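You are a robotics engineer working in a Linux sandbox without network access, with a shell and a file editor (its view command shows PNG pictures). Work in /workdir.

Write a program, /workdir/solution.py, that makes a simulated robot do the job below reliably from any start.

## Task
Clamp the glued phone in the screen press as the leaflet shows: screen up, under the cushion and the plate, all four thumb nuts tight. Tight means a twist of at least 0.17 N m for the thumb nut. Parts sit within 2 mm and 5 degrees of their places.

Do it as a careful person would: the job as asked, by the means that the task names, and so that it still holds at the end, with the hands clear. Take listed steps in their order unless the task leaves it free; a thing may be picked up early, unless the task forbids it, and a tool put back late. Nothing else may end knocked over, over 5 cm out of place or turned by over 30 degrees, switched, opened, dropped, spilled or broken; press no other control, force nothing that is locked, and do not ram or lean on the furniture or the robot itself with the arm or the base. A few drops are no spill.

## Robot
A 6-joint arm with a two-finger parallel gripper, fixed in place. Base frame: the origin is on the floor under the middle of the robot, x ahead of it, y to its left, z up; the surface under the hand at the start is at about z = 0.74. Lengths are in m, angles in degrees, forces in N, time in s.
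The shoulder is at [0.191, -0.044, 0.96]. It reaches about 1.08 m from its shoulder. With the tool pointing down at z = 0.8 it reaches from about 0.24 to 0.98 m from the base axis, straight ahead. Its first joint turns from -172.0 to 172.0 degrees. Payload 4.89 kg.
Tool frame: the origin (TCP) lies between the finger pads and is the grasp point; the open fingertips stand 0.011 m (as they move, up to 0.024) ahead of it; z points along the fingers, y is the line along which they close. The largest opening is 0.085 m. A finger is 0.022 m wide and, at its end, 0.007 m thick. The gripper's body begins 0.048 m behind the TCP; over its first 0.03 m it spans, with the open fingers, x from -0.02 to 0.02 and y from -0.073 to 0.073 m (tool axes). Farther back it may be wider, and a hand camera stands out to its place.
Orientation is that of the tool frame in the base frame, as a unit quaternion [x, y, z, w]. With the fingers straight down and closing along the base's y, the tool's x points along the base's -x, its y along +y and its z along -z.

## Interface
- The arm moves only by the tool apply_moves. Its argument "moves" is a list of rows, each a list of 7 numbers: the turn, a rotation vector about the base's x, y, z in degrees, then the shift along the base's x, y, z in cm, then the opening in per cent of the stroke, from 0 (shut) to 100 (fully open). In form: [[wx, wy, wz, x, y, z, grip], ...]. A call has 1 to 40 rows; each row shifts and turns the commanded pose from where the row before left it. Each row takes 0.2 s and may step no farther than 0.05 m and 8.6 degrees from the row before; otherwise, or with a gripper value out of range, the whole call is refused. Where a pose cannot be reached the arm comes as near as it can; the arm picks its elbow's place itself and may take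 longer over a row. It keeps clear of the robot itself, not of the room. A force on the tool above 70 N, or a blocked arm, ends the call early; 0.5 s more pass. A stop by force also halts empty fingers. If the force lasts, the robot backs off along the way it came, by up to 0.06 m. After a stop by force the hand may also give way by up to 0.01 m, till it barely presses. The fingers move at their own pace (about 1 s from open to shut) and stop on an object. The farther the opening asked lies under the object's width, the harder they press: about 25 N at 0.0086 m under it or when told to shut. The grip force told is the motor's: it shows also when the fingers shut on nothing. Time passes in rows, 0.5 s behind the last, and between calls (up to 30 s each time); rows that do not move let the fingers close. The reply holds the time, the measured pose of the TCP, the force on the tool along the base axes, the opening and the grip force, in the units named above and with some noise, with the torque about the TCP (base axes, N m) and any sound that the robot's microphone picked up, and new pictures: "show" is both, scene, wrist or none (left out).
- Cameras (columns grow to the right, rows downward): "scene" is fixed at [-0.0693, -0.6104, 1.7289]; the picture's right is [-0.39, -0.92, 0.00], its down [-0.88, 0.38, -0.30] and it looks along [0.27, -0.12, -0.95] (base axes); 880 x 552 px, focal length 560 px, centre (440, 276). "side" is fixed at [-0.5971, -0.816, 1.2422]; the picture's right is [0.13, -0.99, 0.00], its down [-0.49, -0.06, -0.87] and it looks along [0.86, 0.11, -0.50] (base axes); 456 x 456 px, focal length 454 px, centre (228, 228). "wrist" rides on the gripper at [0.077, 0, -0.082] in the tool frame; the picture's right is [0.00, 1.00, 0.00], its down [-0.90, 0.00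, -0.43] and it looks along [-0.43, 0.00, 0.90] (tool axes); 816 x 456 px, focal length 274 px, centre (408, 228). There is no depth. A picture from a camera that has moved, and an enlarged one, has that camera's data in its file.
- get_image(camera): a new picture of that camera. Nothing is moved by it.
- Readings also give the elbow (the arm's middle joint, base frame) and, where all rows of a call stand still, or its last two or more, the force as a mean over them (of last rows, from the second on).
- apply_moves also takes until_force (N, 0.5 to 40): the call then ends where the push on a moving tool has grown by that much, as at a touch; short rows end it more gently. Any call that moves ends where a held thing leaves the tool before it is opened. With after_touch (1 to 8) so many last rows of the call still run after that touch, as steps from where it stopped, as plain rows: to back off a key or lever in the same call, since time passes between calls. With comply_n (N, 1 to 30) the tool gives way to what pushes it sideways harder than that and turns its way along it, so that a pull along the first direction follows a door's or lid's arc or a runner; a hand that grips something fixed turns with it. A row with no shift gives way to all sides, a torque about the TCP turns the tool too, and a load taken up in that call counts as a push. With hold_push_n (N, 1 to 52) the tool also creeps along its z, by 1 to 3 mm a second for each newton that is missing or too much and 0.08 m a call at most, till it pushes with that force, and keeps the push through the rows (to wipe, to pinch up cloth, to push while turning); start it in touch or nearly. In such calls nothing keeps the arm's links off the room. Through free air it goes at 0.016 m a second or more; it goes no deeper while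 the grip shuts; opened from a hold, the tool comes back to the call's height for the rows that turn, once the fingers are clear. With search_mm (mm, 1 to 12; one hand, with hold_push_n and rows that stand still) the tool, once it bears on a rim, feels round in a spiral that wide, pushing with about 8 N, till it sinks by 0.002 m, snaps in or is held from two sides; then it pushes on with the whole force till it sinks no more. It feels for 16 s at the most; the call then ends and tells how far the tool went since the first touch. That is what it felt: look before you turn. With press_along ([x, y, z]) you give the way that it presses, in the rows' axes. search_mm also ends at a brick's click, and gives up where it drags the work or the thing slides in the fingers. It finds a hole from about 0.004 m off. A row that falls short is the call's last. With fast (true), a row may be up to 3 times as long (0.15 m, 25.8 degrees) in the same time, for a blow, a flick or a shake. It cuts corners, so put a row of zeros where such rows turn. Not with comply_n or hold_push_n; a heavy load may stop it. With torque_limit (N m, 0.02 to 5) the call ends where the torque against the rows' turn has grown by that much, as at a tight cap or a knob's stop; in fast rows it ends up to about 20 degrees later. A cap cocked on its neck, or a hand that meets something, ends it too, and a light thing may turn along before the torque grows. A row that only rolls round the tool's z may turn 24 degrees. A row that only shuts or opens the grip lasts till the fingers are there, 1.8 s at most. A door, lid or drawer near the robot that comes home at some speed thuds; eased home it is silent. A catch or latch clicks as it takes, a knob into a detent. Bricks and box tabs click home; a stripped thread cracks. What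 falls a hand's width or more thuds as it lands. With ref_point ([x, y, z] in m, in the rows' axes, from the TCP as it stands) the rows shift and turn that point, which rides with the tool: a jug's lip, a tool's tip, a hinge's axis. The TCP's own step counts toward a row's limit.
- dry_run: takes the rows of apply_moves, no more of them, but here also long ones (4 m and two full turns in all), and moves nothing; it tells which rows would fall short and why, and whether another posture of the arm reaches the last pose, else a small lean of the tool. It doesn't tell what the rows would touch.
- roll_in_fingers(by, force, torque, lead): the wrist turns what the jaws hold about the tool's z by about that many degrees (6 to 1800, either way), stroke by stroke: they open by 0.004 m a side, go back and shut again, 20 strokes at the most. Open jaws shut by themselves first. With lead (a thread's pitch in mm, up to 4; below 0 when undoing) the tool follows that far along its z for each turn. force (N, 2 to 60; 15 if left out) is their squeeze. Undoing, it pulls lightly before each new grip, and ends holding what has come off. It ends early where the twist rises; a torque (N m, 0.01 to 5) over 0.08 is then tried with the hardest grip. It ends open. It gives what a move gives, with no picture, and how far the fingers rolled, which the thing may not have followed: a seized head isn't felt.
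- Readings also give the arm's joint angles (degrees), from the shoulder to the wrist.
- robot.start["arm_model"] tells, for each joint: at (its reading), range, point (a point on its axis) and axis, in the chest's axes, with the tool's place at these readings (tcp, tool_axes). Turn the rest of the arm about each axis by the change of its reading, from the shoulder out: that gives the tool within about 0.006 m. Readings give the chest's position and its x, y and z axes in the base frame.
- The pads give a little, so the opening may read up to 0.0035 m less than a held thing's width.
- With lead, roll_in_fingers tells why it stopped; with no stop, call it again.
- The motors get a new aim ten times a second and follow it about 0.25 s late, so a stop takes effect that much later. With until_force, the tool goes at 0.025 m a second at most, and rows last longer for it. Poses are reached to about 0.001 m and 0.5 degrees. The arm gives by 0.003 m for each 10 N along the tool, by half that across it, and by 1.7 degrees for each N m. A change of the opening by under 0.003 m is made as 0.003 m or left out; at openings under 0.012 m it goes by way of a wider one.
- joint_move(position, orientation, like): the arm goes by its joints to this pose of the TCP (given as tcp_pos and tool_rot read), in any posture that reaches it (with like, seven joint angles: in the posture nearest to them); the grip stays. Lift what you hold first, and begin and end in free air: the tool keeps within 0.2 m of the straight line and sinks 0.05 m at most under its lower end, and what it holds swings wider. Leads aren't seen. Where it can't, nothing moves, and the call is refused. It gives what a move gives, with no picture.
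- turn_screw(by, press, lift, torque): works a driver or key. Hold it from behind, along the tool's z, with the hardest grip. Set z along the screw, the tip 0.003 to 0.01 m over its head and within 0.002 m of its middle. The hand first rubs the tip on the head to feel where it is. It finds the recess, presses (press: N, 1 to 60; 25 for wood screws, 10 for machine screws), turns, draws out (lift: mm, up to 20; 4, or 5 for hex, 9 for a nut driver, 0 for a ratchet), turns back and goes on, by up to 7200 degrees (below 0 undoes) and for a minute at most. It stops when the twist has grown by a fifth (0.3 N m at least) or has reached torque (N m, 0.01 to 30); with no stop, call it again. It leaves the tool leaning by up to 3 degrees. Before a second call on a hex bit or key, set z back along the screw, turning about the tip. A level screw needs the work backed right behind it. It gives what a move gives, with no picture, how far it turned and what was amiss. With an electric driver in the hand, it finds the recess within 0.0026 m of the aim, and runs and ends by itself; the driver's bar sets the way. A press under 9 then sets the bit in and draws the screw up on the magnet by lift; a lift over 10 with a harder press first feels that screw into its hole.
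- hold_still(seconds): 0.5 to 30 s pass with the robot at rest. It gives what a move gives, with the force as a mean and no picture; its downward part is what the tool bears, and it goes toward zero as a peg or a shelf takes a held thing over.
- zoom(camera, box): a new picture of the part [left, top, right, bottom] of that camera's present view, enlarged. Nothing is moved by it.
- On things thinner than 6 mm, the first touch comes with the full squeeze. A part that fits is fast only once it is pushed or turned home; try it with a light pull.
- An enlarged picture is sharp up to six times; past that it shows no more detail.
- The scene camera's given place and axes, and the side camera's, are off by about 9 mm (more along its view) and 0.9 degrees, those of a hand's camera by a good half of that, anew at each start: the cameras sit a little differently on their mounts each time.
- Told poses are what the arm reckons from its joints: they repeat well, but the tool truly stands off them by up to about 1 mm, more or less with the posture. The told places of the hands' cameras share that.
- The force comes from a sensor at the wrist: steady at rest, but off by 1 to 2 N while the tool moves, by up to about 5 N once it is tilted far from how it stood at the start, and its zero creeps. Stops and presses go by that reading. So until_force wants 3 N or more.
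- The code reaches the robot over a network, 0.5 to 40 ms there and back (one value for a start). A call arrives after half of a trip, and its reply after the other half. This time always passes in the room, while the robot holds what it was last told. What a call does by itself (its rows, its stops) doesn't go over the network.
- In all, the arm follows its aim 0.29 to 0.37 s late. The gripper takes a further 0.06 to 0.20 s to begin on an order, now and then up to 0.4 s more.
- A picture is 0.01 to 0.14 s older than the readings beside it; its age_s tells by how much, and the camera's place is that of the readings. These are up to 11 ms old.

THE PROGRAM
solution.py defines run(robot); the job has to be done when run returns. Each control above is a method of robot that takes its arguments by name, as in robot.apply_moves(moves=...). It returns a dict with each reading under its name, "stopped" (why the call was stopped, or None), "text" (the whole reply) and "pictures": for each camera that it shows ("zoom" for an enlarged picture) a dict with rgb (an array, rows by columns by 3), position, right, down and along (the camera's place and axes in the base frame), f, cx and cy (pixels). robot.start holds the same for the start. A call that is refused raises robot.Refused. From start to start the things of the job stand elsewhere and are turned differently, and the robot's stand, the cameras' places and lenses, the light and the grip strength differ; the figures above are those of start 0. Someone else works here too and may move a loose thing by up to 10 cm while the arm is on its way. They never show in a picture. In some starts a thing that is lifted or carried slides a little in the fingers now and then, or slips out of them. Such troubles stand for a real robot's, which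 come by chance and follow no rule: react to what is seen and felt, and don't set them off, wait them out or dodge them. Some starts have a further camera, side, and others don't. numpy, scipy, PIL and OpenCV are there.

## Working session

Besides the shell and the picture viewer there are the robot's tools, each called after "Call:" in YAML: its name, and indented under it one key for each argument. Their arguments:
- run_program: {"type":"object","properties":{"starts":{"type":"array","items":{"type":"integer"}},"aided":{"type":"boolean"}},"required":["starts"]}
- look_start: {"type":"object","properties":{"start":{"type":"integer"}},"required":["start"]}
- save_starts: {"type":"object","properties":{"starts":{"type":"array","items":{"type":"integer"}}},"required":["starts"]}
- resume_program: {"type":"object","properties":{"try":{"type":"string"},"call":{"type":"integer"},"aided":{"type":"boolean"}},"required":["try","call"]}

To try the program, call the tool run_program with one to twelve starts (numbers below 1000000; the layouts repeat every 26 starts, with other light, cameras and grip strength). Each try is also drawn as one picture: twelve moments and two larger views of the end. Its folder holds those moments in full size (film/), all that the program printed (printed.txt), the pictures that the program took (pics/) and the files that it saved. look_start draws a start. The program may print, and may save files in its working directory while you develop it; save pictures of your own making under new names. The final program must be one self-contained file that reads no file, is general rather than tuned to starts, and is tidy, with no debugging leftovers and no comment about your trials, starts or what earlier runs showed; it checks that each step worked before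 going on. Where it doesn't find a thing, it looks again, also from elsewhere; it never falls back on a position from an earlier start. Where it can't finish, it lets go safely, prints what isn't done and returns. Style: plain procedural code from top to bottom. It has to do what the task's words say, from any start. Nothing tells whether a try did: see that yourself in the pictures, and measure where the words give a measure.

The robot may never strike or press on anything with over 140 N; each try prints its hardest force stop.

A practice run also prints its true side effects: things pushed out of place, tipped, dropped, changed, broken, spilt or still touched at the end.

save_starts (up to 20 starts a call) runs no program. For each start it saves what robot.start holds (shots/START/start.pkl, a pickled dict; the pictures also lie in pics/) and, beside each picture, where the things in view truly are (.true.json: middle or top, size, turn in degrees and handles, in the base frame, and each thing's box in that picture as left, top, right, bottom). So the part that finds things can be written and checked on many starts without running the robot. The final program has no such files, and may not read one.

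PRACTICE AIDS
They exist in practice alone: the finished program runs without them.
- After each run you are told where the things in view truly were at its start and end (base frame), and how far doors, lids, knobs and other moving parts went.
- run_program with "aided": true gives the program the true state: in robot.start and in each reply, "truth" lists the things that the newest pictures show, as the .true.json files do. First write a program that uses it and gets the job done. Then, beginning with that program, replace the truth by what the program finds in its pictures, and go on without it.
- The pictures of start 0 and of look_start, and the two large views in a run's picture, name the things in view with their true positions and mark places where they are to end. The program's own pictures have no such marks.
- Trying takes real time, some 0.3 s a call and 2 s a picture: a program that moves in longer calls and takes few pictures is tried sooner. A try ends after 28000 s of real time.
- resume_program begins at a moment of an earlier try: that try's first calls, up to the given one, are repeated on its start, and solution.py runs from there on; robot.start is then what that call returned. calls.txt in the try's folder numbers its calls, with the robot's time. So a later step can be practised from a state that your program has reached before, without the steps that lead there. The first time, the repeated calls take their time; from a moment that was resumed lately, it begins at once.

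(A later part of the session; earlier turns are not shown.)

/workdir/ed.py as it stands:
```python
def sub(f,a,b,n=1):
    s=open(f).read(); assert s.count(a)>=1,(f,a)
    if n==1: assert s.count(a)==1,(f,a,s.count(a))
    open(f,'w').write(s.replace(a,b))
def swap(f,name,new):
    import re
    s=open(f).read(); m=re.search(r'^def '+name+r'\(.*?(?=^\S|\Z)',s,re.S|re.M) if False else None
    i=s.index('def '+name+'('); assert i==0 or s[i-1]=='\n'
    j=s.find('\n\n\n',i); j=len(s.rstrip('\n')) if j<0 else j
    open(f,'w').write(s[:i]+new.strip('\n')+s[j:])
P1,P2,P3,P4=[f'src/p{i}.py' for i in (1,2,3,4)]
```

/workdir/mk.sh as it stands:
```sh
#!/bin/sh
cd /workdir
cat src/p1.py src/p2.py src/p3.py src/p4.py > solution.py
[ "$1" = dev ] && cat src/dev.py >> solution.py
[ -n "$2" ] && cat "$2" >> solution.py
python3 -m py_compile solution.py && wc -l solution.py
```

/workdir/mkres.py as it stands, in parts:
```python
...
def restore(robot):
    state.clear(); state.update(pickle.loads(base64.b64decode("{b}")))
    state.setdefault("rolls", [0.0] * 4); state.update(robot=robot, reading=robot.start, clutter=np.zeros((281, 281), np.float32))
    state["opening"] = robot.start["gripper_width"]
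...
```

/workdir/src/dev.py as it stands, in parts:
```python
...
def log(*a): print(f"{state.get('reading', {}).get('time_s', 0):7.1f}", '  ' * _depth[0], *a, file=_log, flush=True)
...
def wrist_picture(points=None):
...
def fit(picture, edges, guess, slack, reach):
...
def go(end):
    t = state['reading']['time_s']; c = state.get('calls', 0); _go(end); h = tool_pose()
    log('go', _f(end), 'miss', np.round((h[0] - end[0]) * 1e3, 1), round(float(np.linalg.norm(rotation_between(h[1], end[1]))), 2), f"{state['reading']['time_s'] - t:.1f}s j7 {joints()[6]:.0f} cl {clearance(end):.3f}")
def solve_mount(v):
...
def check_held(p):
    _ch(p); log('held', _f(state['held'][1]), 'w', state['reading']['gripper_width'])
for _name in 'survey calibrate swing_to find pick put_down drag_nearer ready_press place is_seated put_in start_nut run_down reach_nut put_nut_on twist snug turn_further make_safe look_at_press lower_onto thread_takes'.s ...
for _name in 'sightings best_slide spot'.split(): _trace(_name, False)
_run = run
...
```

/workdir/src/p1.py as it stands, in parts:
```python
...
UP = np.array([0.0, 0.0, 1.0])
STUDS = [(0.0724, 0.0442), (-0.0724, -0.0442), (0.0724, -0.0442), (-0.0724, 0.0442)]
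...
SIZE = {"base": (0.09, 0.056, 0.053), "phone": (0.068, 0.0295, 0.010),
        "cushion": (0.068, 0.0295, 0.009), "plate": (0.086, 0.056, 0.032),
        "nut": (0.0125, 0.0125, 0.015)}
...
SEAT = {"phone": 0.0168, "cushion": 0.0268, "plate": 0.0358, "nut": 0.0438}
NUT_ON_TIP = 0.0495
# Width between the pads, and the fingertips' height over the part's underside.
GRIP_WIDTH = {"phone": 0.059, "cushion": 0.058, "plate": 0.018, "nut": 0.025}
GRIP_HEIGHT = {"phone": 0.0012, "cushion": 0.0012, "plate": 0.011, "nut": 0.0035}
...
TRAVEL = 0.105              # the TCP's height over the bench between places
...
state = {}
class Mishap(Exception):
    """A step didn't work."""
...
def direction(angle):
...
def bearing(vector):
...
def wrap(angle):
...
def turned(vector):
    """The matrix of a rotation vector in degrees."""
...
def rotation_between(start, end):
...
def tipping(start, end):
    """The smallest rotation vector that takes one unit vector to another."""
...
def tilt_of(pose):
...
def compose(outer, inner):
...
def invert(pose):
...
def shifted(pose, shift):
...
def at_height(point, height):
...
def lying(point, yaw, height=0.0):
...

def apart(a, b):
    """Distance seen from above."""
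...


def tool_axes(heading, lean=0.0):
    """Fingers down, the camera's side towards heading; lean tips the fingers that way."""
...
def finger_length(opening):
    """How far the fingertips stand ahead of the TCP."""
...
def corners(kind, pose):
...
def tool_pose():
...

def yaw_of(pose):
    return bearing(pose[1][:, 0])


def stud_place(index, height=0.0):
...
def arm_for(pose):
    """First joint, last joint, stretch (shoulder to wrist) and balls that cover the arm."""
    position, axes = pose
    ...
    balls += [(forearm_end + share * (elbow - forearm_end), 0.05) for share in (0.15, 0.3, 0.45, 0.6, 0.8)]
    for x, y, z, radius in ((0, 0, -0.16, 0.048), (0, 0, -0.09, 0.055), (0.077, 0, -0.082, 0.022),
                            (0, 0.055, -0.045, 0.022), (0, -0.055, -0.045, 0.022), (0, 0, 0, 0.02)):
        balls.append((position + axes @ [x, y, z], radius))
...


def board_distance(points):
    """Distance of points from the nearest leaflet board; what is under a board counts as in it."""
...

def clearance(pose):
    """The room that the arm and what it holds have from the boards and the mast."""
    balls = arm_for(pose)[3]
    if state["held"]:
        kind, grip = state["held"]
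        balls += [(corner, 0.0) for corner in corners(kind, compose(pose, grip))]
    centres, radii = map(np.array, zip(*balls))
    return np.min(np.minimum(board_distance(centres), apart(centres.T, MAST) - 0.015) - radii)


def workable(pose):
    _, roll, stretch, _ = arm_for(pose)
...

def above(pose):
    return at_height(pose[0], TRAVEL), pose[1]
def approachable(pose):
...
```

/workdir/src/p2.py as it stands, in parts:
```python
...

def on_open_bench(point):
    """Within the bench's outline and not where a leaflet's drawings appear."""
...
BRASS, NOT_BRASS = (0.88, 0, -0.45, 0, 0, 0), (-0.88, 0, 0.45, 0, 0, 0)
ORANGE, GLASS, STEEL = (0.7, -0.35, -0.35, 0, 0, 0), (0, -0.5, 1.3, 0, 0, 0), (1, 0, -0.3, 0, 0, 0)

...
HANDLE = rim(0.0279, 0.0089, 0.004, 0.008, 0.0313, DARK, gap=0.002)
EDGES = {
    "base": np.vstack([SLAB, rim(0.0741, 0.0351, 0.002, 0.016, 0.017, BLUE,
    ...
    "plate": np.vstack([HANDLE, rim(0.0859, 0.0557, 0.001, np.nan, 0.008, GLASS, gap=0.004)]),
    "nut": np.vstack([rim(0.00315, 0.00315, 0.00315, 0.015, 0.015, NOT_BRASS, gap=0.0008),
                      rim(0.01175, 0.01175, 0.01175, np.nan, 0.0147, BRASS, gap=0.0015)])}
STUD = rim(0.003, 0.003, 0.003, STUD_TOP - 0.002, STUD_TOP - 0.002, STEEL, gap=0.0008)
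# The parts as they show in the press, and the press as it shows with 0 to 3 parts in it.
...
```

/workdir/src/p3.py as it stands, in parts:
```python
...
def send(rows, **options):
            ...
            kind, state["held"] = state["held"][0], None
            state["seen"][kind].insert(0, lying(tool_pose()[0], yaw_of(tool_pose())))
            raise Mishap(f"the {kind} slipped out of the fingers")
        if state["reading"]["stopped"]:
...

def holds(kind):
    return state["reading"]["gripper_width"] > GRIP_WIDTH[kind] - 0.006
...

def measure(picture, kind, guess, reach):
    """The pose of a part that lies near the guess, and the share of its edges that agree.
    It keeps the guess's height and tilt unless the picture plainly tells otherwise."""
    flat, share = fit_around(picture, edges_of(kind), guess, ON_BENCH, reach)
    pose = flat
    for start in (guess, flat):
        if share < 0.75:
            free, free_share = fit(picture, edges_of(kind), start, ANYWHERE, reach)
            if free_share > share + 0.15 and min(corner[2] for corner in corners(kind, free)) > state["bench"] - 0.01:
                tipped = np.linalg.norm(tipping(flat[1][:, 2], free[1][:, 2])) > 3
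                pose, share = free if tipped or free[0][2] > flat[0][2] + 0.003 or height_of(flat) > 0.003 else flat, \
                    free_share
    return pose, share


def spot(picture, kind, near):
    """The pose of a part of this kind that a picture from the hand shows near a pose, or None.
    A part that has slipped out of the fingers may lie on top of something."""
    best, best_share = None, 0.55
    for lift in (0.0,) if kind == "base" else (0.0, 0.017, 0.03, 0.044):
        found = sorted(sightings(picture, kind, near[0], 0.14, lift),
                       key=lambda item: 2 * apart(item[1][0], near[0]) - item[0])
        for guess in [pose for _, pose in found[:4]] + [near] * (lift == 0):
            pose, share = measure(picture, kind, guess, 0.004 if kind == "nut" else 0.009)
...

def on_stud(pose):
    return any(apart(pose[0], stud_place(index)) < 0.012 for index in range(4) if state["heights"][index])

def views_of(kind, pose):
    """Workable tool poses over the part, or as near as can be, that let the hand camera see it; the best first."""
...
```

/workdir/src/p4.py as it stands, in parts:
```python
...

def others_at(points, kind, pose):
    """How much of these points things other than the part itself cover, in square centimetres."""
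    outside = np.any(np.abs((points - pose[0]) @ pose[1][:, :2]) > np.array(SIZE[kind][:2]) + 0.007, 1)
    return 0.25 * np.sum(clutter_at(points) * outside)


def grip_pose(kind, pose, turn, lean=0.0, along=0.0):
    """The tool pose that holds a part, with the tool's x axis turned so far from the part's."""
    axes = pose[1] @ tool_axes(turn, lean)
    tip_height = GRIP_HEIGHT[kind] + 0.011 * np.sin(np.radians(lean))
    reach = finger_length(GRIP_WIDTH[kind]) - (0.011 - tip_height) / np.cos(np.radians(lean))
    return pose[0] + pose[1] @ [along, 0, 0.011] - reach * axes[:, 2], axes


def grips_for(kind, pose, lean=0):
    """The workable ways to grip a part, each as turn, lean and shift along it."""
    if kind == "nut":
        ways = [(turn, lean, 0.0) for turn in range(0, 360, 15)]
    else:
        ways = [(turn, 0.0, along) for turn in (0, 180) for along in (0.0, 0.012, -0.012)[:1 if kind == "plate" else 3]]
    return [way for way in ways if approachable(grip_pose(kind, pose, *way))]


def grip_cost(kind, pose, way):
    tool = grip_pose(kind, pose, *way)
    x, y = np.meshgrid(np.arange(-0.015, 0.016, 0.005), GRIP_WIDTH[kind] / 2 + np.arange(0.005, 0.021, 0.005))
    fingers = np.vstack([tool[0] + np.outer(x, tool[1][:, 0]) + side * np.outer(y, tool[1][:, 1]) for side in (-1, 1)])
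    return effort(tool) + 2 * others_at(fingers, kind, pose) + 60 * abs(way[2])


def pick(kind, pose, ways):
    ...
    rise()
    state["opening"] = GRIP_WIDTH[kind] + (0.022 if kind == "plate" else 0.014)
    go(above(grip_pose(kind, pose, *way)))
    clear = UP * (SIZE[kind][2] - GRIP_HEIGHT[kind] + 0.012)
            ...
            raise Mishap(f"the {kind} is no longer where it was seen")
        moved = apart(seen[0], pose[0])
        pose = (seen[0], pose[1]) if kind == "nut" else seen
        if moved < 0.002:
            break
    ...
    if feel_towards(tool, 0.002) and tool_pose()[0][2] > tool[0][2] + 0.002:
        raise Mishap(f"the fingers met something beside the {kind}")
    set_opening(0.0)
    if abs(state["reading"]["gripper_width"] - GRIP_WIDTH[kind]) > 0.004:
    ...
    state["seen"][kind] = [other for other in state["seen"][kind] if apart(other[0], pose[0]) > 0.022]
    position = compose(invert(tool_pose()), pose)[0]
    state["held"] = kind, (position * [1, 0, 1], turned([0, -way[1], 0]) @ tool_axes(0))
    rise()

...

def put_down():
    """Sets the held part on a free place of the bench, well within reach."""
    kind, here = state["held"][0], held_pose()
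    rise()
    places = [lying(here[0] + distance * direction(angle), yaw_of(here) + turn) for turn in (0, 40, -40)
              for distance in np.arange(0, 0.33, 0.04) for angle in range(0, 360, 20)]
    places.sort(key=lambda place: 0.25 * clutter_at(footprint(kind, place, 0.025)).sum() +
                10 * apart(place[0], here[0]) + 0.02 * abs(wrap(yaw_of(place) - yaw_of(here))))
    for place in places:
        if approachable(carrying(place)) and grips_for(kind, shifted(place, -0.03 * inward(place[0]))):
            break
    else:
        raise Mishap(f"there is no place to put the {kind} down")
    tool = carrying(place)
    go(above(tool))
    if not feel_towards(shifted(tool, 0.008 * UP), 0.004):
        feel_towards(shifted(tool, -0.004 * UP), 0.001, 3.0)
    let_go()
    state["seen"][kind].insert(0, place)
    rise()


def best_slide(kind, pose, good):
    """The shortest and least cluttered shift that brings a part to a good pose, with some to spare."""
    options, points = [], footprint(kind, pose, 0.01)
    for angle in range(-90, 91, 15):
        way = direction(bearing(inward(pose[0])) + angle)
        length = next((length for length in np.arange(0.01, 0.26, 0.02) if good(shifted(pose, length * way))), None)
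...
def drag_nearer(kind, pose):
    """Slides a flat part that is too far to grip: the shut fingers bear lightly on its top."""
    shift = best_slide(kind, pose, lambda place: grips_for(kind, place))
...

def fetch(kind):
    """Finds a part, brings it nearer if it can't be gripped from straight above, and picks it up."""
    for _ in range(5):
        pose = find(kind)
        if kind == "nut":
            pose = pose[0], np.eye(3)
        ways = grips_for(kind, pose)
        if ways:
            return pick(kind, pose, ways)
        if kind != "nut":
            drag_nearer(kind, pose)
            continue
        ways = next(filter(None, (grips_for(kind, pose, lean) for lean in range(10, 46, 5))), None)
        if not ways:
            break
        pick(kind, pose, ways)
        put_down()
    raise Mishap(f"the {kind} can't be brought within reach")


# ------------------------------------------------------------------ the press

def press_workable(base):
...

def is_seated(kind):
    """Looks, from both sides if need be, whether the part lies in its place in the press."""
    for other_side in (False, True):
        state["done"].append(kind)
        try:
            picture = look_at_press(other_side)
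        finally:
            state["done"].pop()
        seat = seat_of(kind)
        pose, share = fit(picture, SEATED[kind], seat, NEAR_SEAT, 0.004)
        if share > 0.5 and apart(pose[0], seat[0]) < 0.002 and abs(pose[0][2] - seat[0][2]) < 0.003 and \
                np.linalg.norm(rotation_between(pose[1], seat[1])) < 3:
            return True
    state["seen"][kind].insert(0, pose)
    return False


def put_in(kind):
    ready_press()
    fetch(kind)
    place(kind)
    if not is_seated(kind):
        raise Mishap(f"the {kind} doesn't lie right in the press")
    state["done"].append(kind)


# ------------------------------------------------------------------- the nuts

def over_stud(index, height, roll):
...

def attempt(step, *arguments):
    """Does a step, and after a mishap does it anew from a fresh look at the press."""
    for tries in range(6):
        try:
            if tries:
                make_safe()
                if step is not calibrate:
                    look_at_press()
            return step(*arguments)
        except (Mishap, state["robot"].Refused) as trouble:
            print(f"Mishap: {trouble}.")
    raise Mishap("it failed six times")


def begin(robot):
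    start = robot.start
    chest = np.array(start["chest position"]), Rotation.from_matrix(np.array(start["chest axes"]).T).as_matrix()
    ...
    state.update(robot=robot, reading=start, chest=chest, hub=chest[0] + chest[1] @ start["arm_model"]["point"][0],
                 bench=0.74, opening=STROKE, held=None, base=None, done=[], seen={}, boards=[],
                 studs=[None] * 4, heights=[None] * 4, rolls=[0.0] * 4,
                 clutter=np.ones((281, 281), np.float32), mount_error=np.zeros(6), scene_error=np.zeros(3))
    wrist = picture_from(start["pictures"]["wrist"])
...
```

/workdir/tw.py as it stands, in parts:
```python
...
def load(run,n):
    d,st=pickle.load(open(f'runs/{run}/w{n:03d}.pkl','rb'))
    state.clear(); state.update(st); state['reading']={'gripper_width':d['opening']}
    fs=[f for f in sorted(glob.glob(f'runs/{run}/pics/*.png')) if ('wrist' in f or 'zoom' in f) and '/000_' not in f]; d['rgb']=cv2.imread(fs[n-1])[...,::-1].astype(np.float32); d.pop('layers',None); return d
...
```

```bash
cd /workdir && cp -r src src_bak_1850 && cat > e30.py <<'EOF'
exec(open('ed.py').read())
# ---------------- p1
sub(P1,'''NUT_ON_TIP = 0.0495
''','''NUT_ON_TIP = 0.0495
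RIM = 0.010                 # from the end of a nut's collar to the middle of its rim
''')
sub(P1,'''def apart(a, b):''','''def rim_height(tilt):
    return np.interp(tilt, [0, 90, 180], [RIM, SIZE["nut"][0], SIZE["nut"][2] - RIM])


def tipped(pose, tilt):
    """A nut's pose after it is tipped back from this one: onto its rim at 90, onto its top at 180."""
    axes = pose[1] @ turned([0.0, -tilt, 0.0])
    return pose[0] + rim_height(tilt) * UP - RIM * axes[:, 2], axes


def apart(a, b):''')
sub(P1,'''def yaw_of(pose):''','''def lift_of(kind, pose):
    """How far over the bench the part's lowest corner is."""
    return min(corner[2] for corner in corners(kind, pose)) - state["bench"]


def yaw_of(pose):''')
swap(P1,'clearance','''
def clearance(pose):
    """The room that the arm and what it holds have from the boards, the mast and the bench."""
    balls = arm_for(pose)[3]
    low = min(centre[2] - radius for centre, radius in balls[:-5]) - state["bench"] - 0.02
    if state["held"]:
        kind, grip = state["held"]
        balls += [(corner, 0.0) for corner in corners(kind, compose(pose, grip))]
    centres, radii = map(np.array, zip(*balls))
    return min(low, np.min(np.minimum(board_distance(centres), apart(centres.T, MAST) - 0.015) - radii))
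''')
sub(P1,'''((0, 0, -0.16, 0.048), (0, 0, -0.09, 0.055), (0.077, 0, -0.082, 0.022),
                            (0, 0.055''','''((0.077, 0, -0.082, 0.022), (0, 0, -0.16, 0.048), (0, 0, -0.09, 0.055),
                            (0, 0.055''')
sub(P1,'"""First joint, last joint, stretch (shoulder to wrist) and balls that cover the arm."""','"""First joint, last joint, stretch (shoulder to wrist) and balls that cover the arm; the last five, the gripper."""')
sub(P1,'''def above(pose):''','''def hand_points(pose, opening):
    """Points on the fingers, their knuckles and the gripper's body."""
    z, across, along, side = (part.ravel() for part in np.meshgrid(
        np.arange(finger_length(opening), -0.11, -0.008), [0, 0.5, 1], [-1, 0, 1], [-1, 1]))
    x = along * np.interp(z, [-0.08, -0.048, -0.015], [0.045, 0.02, 0.012])
    y = opening / 2 + across * np.interp(z, [-0.05, -0.02, 0.0, 0.024], [0.045, 0.026, 0.016, 0.008])
    return pose[0] + np.stack([x, side * np.minimum(y, 0.073), z], 1) @ pose[1].T


def in_press(points):
    """Which points lie in the press as it is now built up, or very near it."""
    x, y, z = np.abs((points - state["base"][0]) @ state["base"][1]).T
    body, from_stud = (x < 0.094) & (y < 0.06), np.hypot(x - STUDS[0][0], y - STUDS[0][1])
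    if "plate" not in state["done"]:
        return body & (z < 0.034) | (from_stud < 0.009) & (z < 0.056)
    return body & (z < 0.045) | ((from_stud < 0.018) | (x < 0.033) & (y < 0.014)) & (z < 0.07)


def above(pose):''')
# ---------------- p2
sub(P2,'''ORANGE, GLASS, STEEL =''','''YELLOW = (0.3, 0, -0.15, 0.35, 0.35, -0.7)
ORANGE, GLASS, STEEL =''')
sub(P2,'''    "nut": np.vstack([rim(0.00315, 0.00315, 0.00315, 0.015, 0.015, NOT_BRASS, gap=0.0008),
                      rim(0.01175, 0.01175, 0.01175, np.nan, 0.0147, BRASS, gap=0.0015)])}
''','''    "nut": np.vstack([BORE, rim(0.01175, 0.01175, 0.01175, np.nan, 0.0147, BRASS, gap=0.0015)])}
# A loose nut as it shows from its top's side and, in axes that are turned over, from its collar's.
NUT_SIDES = [np.vstack([BORE, rim(0.0122, 0.0122, 0.0122, low, low + 0.009, YELLOW, gap=0.0015)])
             for low in (0.0055, 0.0005)]
''')
sub(P2,'''EDGES = {''','''BORE = rim(0.00315, 0.00315, 0.00315, 0.015, 0.015, NOT_BRASS, gap=0.0008)
EDGES = {''')
sub(P2,'''def on_open_bench(point):''','''def shows_screen(picture, pose):
    """Whether a phone at this pose shows a blank screen, unlike other devices of its size."""
    x, y = np.meshgrid(*[np.linspace(-0.85, 0.85, 20) * half for half in SIZE["phone"][:2]])
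    points = pose[0] + np.stack([x, y, np.full_like(x, SIZE["phone"][2])], -1) @ pose[1].T
    columns, rows = project(picture, points[in_view(picture, points)])[0].astype(int).T
    colour = sum(colour_layers(picture)[name][rows, columns] for name in ("blue", "bench", "orange"))
    return colour.sum() < 0.08 * len(colour)


def on_open_bench(point):''')
# ---------------- p3
sub(P3,'''            state["seen"][kind].insert(0, lying(tool_pose()[0], yaw_of(tool_pose())))
''','''            note_stray(kind, lying(tool_pose()[0], yaw_of(tool_pose())))
''')
sub(P3,'''def holds(kind):''','''def note_stray(kind, pose):
    """Notes that a part lies near a pose, perhaps aslant or on top of something."""
    state["strayed"].add(kind)
    state["seen"][kind].insert(0, pose)


def holds(kind):''')
swap(P3,'measure','''
def measure(picture, kind, guess, reach):
    """The pose of a part that lies near the guess, and the share of its edges that agree.
    It keeps the guess's height and tilt unless the picture plainly tells otherwise."""
    edges, flip, level = edges_of(kind), (np.zeros(3), np.eye(3)), ON_BENCH
    if kind == "nut":
        edges, upward = NUT_SIDES[0], np.abs(guess[1][2]) > 0.7
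        level = np.r_[np.where(upward, 1e-5, 0.02), np.where(upward, 0.2, 1e-5)]
        if (picture["pose"][0] - guess[0]) @ guess[1][:, 2] < RIM:
            edges, flip = NUT_SIDES[1], (SIZE["nut"][2] * UP, turned([0, 180, 0]))
    flat, share = fit_around(picture, edges, compose(guess, flip), level, reach)
    pose = flat = compose(flat, flip)
    for start in (guess, flat) if kind == "base" or kind in state["strayed"] else ():
        if share < 0.75:
            free, free_share = fit(picture, edges, compose(start, flip), ANYWHERE, reach)
            free = compose(free, flip)
            # The press is first seen before the camera is calibrated, so it may seem sunk.
            if free_share > share + 0.15 and lift_of(kind, free) > (-0.03 if kind == "base" else -0.01):
                aslant = np.linalg.norm(tipping(flat[1][:, 2], free[1][:, 2])) > 3
                off_bench = max(lift_of(kind, free), lift_of(kind, flat)) > 0.003
                pose, share = free if aslant or off_bench or kind == "base" else flat, free_share
    return pose, share
''')
swap(P3,'spot','''
def measure_nut(guess):
    """Like measure, in an enlarged picture and for a nut that may lie on its top or its rim."""
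    picture, best = wrist_picture(corners("nut", guess)), (guess, 0.0)
    for tilt, heading in [(0, 0), (180, 0)] + [(90, heading) for heading in range(0, 360, 30)]:
        if best[1] < 0.85:
            posture = tipped(lying(guess[0], heading, lift_of("nut", guess)), tilt)
            best = max(best, measure(picture, "nut", posture, 0.004), key=lambda result: result[1])
    on_stud = any(apart(best[0][0], stud_place(index)) < 0.012 for index in range(4) if state["heights"][index])
    return best[0], 0.0 if on_stud else best[1]


def spot(picture, kind, near):
    """The pose of a part of this kind that a picture from the hand shows near a pose, or None."""
    best, best_share = None, 0.55
    for lift in (0.0, 0.017, 0.03, 0.044) if kind in state["strayed"] else (0.0,):
        found = sorted(sightings(picture, kind, near[0], 0.14, lift),
                       key=lambda item: 2 * apart(item[1][0], near[0]) - item[0])
        for guess in [pose for _, pose in found[:4]] + [near] * (lift == 0):
            pose, share = measure_nut(guess) if kind == "nut" else measure(picture, kind, guess, 0.009)
            if share > best_share and (kind != "phone" or shows_screen(picture, pose)):
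                best, best_share = pose, share
                if share > (0.66 if abs(lift_of(kind, pose)) < 0.003 and lift == 0 else 0.9):
                    return best
    return best
''')
s=open(P3).read(); i=s.index('def on_stud'); j=s.index('def views_of'); open(P3,'w').write(s[:i]+s[j:])
swap(P3,'look_at_press','''
def view_press(other_side=False):
    """A picture of the place where the press was seen last."""
    views = views_of("base", state["base"])
    if not views:
        raise Mishap("the press is out of reach")
    return look_from(views[-1 if other_side else 0], corners("base", state["base"]))


def look_at_press():
    """Measures the press from above with the empty hand, wherever it now stands."""
    for _ in range(3):
        pose, share = fit_around(view_press(), edges_of("base"), state["base"], ON_BENCH, 0.006)
        if share > (0.35 if apart(pose[0], state["base"][0]) < 0.002 else 0.6):
            return note_base(pose)
        note_base(find("base"))
    raise Mishap("the press can't be measured")
''')
# ---------------- p4
swap(P4,'others_at','''
def others_at(points, kind, pose):
    """How much of these points things other than the part itself cover, in square centimetres."""
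    half = np.array(SIZE[kind]) * [1, 1, 0.5]
    offsets = (points - pose[0] - half[2] * pose[1][:, 2]) * [1, 1, 0]
    return 0.25 * np.sum(clutter_at(points) * np.any(np.abs(offsets @ pose[1]) > half + 0.007, 1))
''')
swap(P4,'grip_pose','''
def grip_pose(kind, pose, turn, lean=0.0, along=0.0):
    """The tool pose that holds a part, with its x axis turned so far from the part's; for a nut, from the robot's."""
    length = finger_length(GRIP_WIDTH[kind])
    if kind != "nut":
        return compose(pose, (np.array([along, 0, GRIP_HEIGHT[kind] + length]), tool_axes(turn)))
    # Leaning fingers reach past the rim's middle only as far as their low corner clears the bench.
    axes, spare, (cos, sin, _) = tool_axes(turn, lean), rim_height(tilt_of(pose)) - 0.0015, direction(lean)
    past = np.clip((spare - 0.011 * sin) / cos, 0.002, RIM - GRIP_HEIGHT["nut"])
    aside = max(0.0, 0.011 - (spare - past * cos) / max(sin, 0.01))
    return pose[0] + RIM * pose[1][:, 2] + axes @ [aside, 0, past - length], axes


def opening_for(kind):
    return GRIP_WIDTH[kind] + (0.022 if kind == "plate" else 0.014)


def has_room(kind, pose, tool):
    """Whether the hand can come down to this pose: clear of the press, and not where it has met something."""
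    if any(apart(tool[0], bump[0]) < 0.008 and abs(tool[1][:, 1] @ bump[1][:, 1]) > 0.9 for bump in state["bumps"]):
        return False
    return approachable(tool) and \\
        (lift_of(kind, pose) > 0.005 or not in_press(hand_points(tool, opening_for(kind))).any())
''')
swap(P4,'grips_for','''
def grips_for(kind, pose, lean=0):
    """The possible ways to grip a part, each as turn, lean and shift along it."""
    if kind != "nut":
        ways = [(turn, 0.0, along) for turn in (0, 180) for along in (0.0, 0.012, -0.012)[:1 if kind == "plate" else 3]]
    elif 45 < tilt_of(pose) < 135:
        ways = [(bearing(-pose[1][:, 2]), lean, 0.0)]
    else:
        ways = [(turn, lean, 0.0) for turn in range(0, 360, 15)]
    return [way for way in ways if has_room(kind, pose, grip_pose(kind, pose, *way))]
''')
swap(P4,'grip_cost','''
def grip_cost(kind, pose, way):
    tool = grip_pose(kind, pose, *way)
    hand = hand_points(tool, opening_for(kind))
    low = hand[hand[:, 2] < tool[0][2] + 0.015]
    return effort(tool) + others_at(low, kind, pose) + in_press(hand).sum() + 60 * abs(way[2])
''')
sub(P4,'''    state["opening"] = GRIP_WIDTH[kind] + (0.022 if kind == "plate" else 0.014)
    go(above(grip''','''    state["opening"] = opening_for(kind)
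    go(above(grip''')
sub(P4,'''        moved = apart(seen[0], pose[0])
        pose = (seen[0], pose[1]) if kind == "nut" else seen
''','''        moved, pose = apart(seen[0], pose[0]), seen
''')
sub(P4,'''        raise Mishap(f"the fingers met something beside the {kind}")
    set_opening(0.0)''','''        state["bumps"].append(tool)
        raise Mishap(f"the fingers met something beside the {kind}")
    set_opening(0.0)''')
sub(P4,'''    position = compose(invert(tool_pose()), pose)[0]
    state["held"] = kind, (position * [1, 0, 1], turned([0, -way[1], 0]) @ tool_axes(0))
''','''    position, tilt = compose(invert(tool_pose()), pose)[0], 90 * round(tilt_of(pose) / 90)
    state["held"] = kind, (position * [1, 0, 1], tool_axes(0, way[1]).T @ turned([0, -tilt, 0]))
''')
swap(P4,'put_down','''
def put_down():
    """Sets the held part on a free place of the bench, well within reach; a nut as upright as the grip allows."""
    kind, (here, _), heading = state["held"][0], held_pose(), yaw_of(tool_pose())
    rise()
    places = [lying(here + distance * direction(angle), heading + turn) for turn in range(0, 360, 40)
              for distance in np.arange(0, 0.33, 0.04) for angle in range(0, 360, 20 if distance else 360)]
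    places.sort(key=lambda place: 10 * apart(place[0], here) + 0.01 * abs(wrap(yaw_of(place) - heading)) +
                0.25 * clutter_at(footprint(kind, place, 0.045 if kind == "nut" else 0.025)).sum())
    for place in (tipped(place, tilt) for tilt in (0, 90, 180) for place in places):
        if approachable(carrying(place)) and not in_press(hand_points(carrying(place), opening_for(kind))).any() and \\
                grips_for(kind, shifted(place, -0.03 * inward(place[0])), TIPPING_LEAN * (tilt_of(place) > 45)):
            break
    else:
        raise Mishap(f"there is no place to put the {kind} down")
    tool = carrying(place)
    go(above(tool))
    go(shifted(tool, 0.06 * UP))
    if not feel_towards(shifted(tool, 0.008 * UP), 0.004):
        feel_towards(shifted(tool, -0.004 * UP), 0.001, 3.0)
    let_go()
    state["seen"][kind].insert(0, place)
    rise()
''')
sub(P4,"    go(shifted(tool, 0.06 * UP))\n","")
sub(P4,'for angle in range(-90, 91, 15):\n        way = direction(bearing(inward(pose[0])) + angle)','for angle in range(0, 360, 15):\n        way = direction(bearing(inward(pose[0])) + angle)')
sub(P4,'"""Slides a flat part that is too far to grip: the shut fingers bear lightly on its top."""','"""Slides a flat part to where it can be gripped: the shut fingers bear lightly on its top."""')
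swap(P4,'fetch','''
def fetch(kind):
    """Finds a part and picks it up from straight above. If need be, it is first brought nearer or into the open.
    A nut that has fallen over is taken with the fingers leaning far forward and set down with them
    leaning back, which turns it a quarter of the way round."""
    for _ in range(8):
        pose = find(kind)
        fallen = tilt_of(pose) > 45
        ways = grips_for(kind, pose)
        if ways and not fallen:
            return pick(kind, pose, ways)
        if kind != "nut":
            drag_nearer(kind, pose)
            continue
        leans = [TIPPING_LEAN] * int(fallen) + [*range(0, 46, 5)]
        ways = next(filter(None, (grips_for(kind, pose, lean) for lean in leans)), None)
        if not ways:
            break
        pick(kind, pose, ways)
        put_down()
    raise Mishap(f"the {kind} can't be gripped")
''')
sub(P1,'''MAST = ''','''TIPPING_LEAN = 60           # how far the fingers lean to take a nut that has fallen over
MAST = ''')
swap(P4,'is_seated','''
def is_seated(kind):
    """Looks, from both sides if need be, whether the part lies in its place in the press."""
    for other_side in (False, True):
        picture = view_press(other_side)
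        base, share = fit_around(picture, PRESS[len(state["done"]) + 1], state["base"], ON_BENCH, 0.006)
        if share > 0.6 and apart(base[0], state["base"][0]) < 0.008:
            note_base(base)
        seat = seat_of(kind)
        pose, share = fit(picture, SEATED[kind], seat, NEAR_SEAT, 0.004)
        if share > 0.5 and apart(pose[0], seat[0]) < 0.002 and abs(pose[0][2] - seat[0][2]) < 0.003 and \\
                np.linalg.norm(rotation_between(pose[1], seat[1])) < 3:
            return True
    return False
''')
swap(P4,'put_in','''
def put_in(kind):
    if not (kind in state["strayed"] and is_seated(kind)):
        ready_press()
        fetch(kind)
        place(kind)
        if not is_seated(kind):
            note_stray(kind, seat_of(kind))
            raise Mishap(f"the {kind} doesn't lie right in the press")
    state["done"].append(kind)
''')
swap(P4,'attempt','''
def attempt(step, *arguments):
    """Does a step, and after a mishap does it anew from a fresh look at the press."""
    for tries in range(10):
        try:
            if tries % 3 == 2:
                state["seen"] = {kind: [] for kind in SIZE}
            if tries:
                make_safe()
                if step is not calibrate:
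                    look_at_press()
            return step(*arguments)
        except (Mishap, state["robot"].Refused) as trouble:
            print(f"Mishap: {trouble}.")
    raise Mishap("it failed ten times")
''')
sub(P4,'''done=[], seen={}, boards=[],
''','''done=[], seen={}, boards=[],
                 strayed=set(), bumps=[],
''')
EOF
python3 e30.py && sed -i "s/'sightings best_slide spot'/'sightings best_slide spot measure_nut'/" src/dev.py && sed -i "s/state.clear(); state.update(st);/state.clear(); state.update(strayed=set(),bumps=[]); state.update(st);/" tw.py && sed -i 's/state.setdefault("rolls", \[0.0\] \* 4);/state.setdefault("strayed", set()); state.setdefault("bumps", []);/' mkres.py && ./mk.sh dev && grep -n "other_side\|on_stud" src/*.py; cat > t25.py <<'E'
exec(open('tw.py').read())
for run,ns,g in (('017_start5',(45,),(0.4635,-0.5217)),('017_start5',(51,52),(0.6866,-0.3632)),('017_start5',(61,62),(0.5809,-0.668)),('017_start16',(64,65),(0.5077,-0.5063))):
  for n in ns:
    pic=load(run,n); out=[]
    for st in (set(),{'nut'}):
        state['strayed']=st; t=time.time()
        out.append([round(float(measure(pic,'nut',tipped(lying(g,h),tl),.004)[1]),2) for tl,h in [(0,0),(180,0)]+[(90,h) for h in range(0,360,30)]])
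    print(run,n,*out,round(time.time()-t,1),sep='\n   ')
E
python3 t25.py
```

```text
1581 solution.py
src/p3.py:146:    on_stud = any(apart(best[0][0], stud_place(index)) < 0.012 for index in range(4) if state["heights"][index])
src/p3.py:147:    return best[0], 0.0 if on_stud else best[1]
src/p3.py:245:def view_press(other_side=False):
src/p3.py:250:    return look_from(views[-1 if other_side else 0], corners("base", state["base"]))
src/p4.py:288:    for other_side in (False, True):
src/p4.py:289:        picture = view_press(other_side)
017_start5
   45
   [0.99, 0.35, 0.33, 0.4, 0.43, 0.44, 0.35, 0.29, 0.23, 0.28, 0.39, 0.4, 0.26, 0.32]
   [0.99, 0.64, 0.33, 0.4, 0.43, 0.44, 0.35, 0.29, 0.23, 0.28, 0.39, 0.4, 0.26, 0.32]
   4.8
017_start5
   51
   [0.73, 0.83, 0.32, 0.33, 0.25, 0.36, 0.44, 0.46, 0.4, 0.36, 0.28, 0.35, 0.36, 0.37]
   [0.73, 0.83, 0.32, 0.33, 0.25, 0.36, 0.44, 0.46, 0.4, 0.36, 0.28, 0.35, 0.36, 0.37]
   2.8
017_start5
   52
   [0.67, 0.99, 0.42, 0.29, 0.32, 0.26, 0.43, 0.42, 0.41, 0.44, 0.42, 0.42, 0.36, 0.33]
   [0.67, 0.99, 0.42, 0.29, 0.32, 0.26, 0.43, 0.42, 0.41, 0.44, 0.42, 0.42, 0.36, 0.33]
   5.4
017_start5
   61
   [0.71, 0.83, 0.38, 0.39, 0.25, 0.32, 0.44, 0.46, 0.43, 0.39, 0.3, 0.37, 0.4, 0.33]
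   [0.71, 0.83, 0.38, 0.39, 0.25, 0.32, 0.44, 0.46, 0.43, 0.39, 0.3, 0.37, 0.4, 0.33]
   3.0
017_start5
   62
   [0.65, 0.99, 0.42, 0.38, 0.32, 0.41, 0.36, 0.38, 0.39, 0.38, 0.33, 0.37, 0.33, 0.4]
   [0.65, 0.99, 0.42, 0.38, 0.32, 0.41, 0.54, 0.54, 0.39, 0.38, 0.33, 0.37, 0.33, 0.4]
   4.9
017_start16
   64
   [0.87, 0.64, 0.28, 0.25, 0.27, 0.25, 0.26, 0.26, 0.22, 0.3, 0.26, 0.2, 0.25, 0.28]
   [0.87, 0.85, 0.71, 0.25, 0.27, 0.25, 0.26, 0.26, 0.22, 0.3, 0.53, 0.69, 0.68, 0.28]
   2.9
017_start16
   65
   [0.97, 0.39, 0.28, 0.3, 0.33, 0.4, 0.4, 0.34, 0.36, 0.32, 0.36, 0.33, 0.32, 0.28]
   [0.97, 0.92, 0.28, 0.3, 0.33, 0.4, 0.4, 0.34, 0.36, 0.32, 0.36, 0.33, 0.32, 0.28]
   4.8
```

```bash
cd /workdir && cat > e31.py <<'EOF'
exec(open('ed.py').read())
sub(P3,'''    edges, flip, level = edges_of(kind), (np.zeros(3), np.eye(3)), ON_BENCH
''','''    edges, flip, level, loose = edges_of(kind), (np.zeros(3), np.eye(3)), ON_BENCH, ANYWHERE
''')
sub(P3,'''        level = np.r_[np.where(upward, 1e-5, 0.02), np.where(upward, 0.2, 1e-5)]
''','''        level = np.r_[np.where(upward, 1e-5, 0.02), np.where(upward, 0.2, 1e-5)]
        loose = np.r_[ANYWHERE[:3], level[3:]]
''')
sub(P3,"compose(start, flip), ANYWHERE, reach)","compose(start, flip), loose, reach)")
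EOF
python3 e31.py; python3 t25.py | cut -c1-60; awk '$0 ~ / 5[0-5]\.[0-9]/' runs/017_start5/calls.txt | cut -c1-120 | head -12
cat > b30.py <<'E'
def truth(tag):
    t = state['robot'].get_image(camera='wrist').get('truth')
    items = t if isinstance(t, list) else t.get('things', t)
    for it in items:
        if 'nut' in it['name'] and apart(it['centre'], tool_pose()[0]) < .15: log('TRUTH', tag, {k: v for k, v in it.items() if k != 'box'})
def overturn(pose):
    return compose(pose, (np.array([0, 0, 2 * RIM]), turned([180, 0, 0])))
def around(pose, tag):
    for h in range(0, 360, 45):
        v = (at_height(pose[0], TRAVEL), tool_axes(h))
        if workable(v):
            p = look_from(v); spot(p, 'nut', lying(pose[0], 0))
    truth(tag)
def body(robot):
    note_clutter(scene_picture())
    pose = find('nut'); truth('start')
    pick('nut', pose, grips_for('nut', pose, 60))
    g = state['held'][1]
    state['held'] = 'nut', (g[0] + 2 * RIM * g[1][:, 2], g[1] @ turned([0, 180, 0]))
    put_down()
    pose = find('nut'); truth('side'); log('top', pose[1][:, 2])
    state['strayed'].add('nut')
    around(pose, 'side')
    pose = find('nut')
    ways = [(bearing(pose[1][:, 2]), 60, 0.0)]
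    log('ok', approachable(grip_pose('nut', pose, *ways[0])))
    pick('nut', pose, ways)
    put_down()
    pose = find('nut'); truth('over'); log('top', pose[1][:, 2])
    around(pose, 'over')
    fetch('nut'); truth('held')
    check_held(wrist_picture(corners("nut", held_pose())))
    put_down(); find('nut'); truth('end')
E
python3 mkres.py 017_start5 6 b30.py
```

```text
017_start5
   45
   [0.99, 0.35, 0.33, 0.4, 0.43, 0.44, 0.35, 0.29, 0.23, 0.2
   [0.99, 0.35, 0.33, 0.4, 0.43, 0.44, 0.35, 0.29, 0.23, 0.2
   4.5
017_start5
   51
   [0.73, 0.83, 0.32, 0.33, 0.25, 0.36, 0.44, 0.46, 0.4, 0.3
   [0.73, 0.83, 0.32, 0.33, 0.25, 0.36, 0.44, 0.46, 0.4, 0.3
   2.8
017_start5
   52
   [0.67, 0.99, 0.42, 0.29, 0.32, 0.26, 0.43, 0.42, 0.41, 0.
   [0.67, 0.99, 0.42, 0.29, 0.32, 0.26, 0.43, 0.42, 0.41, 0.
   4.9
017_start5
   61
   [0.71, 0.83, 0.38, 0.39, 0.25, 0.32, 0.44, 0.46, 0.43, 0.
   [0.71, 0.83, 0.38, 0.39, 0.25, 0.32, 0.44, 0.46, 0.43, 0.
   1.6
017_start5
   62
   [0.65, 0.99, 0.42, 0.38, 0.32, 0.41, 0.36, 0.38, 0.39, 0.
   [0.65, 0.99, 0.42, 0.38, 0.32, 0.41, 0.36, 0.38, 0.39, 0.
   2.6
017_start16
   64
   [0.87, 0.64, 0.28, 0.25, 0.27, 0.25, 0.26, 0.26, 0.22, 0.
   [0.87, 0.64, 0.28, 0.25, 0.27, 0.25, 0.26, 0.26, 0.22, 0.
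   1.5
017_start16
   65
   [0.97, 0.39, 0.28, 0.3, 0.33, 0.4, 0.4, 0.34, 0.36, 0.32,
   [0.97, 0.67, 0.28, 0.3, 0.33, 0.4, 0.4, 0.34, 0.36, 0.32,
   3.0
20 50.5 s apply_moves
21 51.9 s apply_moves
22 54.2 s apply_moves
23 54.2 s get_image
1624 solution.py
```

Call:
resume_program:
  try: "017_start5"
  call: 22
  aided: true

```text
start 5: the program ran to its end; ended at 311 s after 139 calls; force stops 0; side effects: none; picture: runs/018_start5/film.png
truly, at the start (base frame, m): press base middle [0.648, -0.489, 0.767], turned -24.0 degrees; glued phone middle [0.56, -0.72, 0.745], turned -77.0 degrees; press cushion middle [0.7, -0.658, 0.744], turned -180.0 degrees; press plate middle [0.561, -0.277, 0.756], turned 15.0 degrees; thumb nut middle [0.661, -0.14, 0.747], turned -95.0 degrees; thumb nut middle [0.606, -0.167, 0.747], turned -165.0 degrees; thumb nut middle [0.463, -0.523, 0.747], turned 87.0 degrees; thumb nut middle [0.827, -0.288, 0.747], turned -63.0 degrees
truly, at the end (base frame, m): press base middle [0.648, -0.489, 0.767], turned -24.0 degrees; glued phone middle [0.56, -0.72, 0.745], turned -77.0 degrees; press cushion middle [0.7, -0.658, 0.744], turned -180.0 degrees; press plate middle [0.561, -0.277, 0.756], turned 15.0 degrees; thumb nut middle [0.541, -0.14, 0.747], turned -94.0 degrees; thumb nut middle [0.728, -0.196, 0.752], turned -16.0 degrees; thumb nut middle [0.463, -0.523, 0.747], turned 87.0 degrees; thumb nut middle [0.827, -0.288, 0.747], turned -63.0 degrees; new keypad middle [0.578, -0.04, 0.757], turned -90.0 degrees; small parts mat middle [0.62, -0.04, 0.746], turned -90.0 degrees; new screen middle [0.662, -0.04, 0.756], turned -90.0 degrees; worn keypad middle [0.594, 0.12, 0.77], turned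 -90.0 degrees; front shell middle [0.62, 0.12, 0.77], turned -90.0 degrees; cracked screen middle [0.646, 0.12, 0.769], turned -90.0 degrees
```

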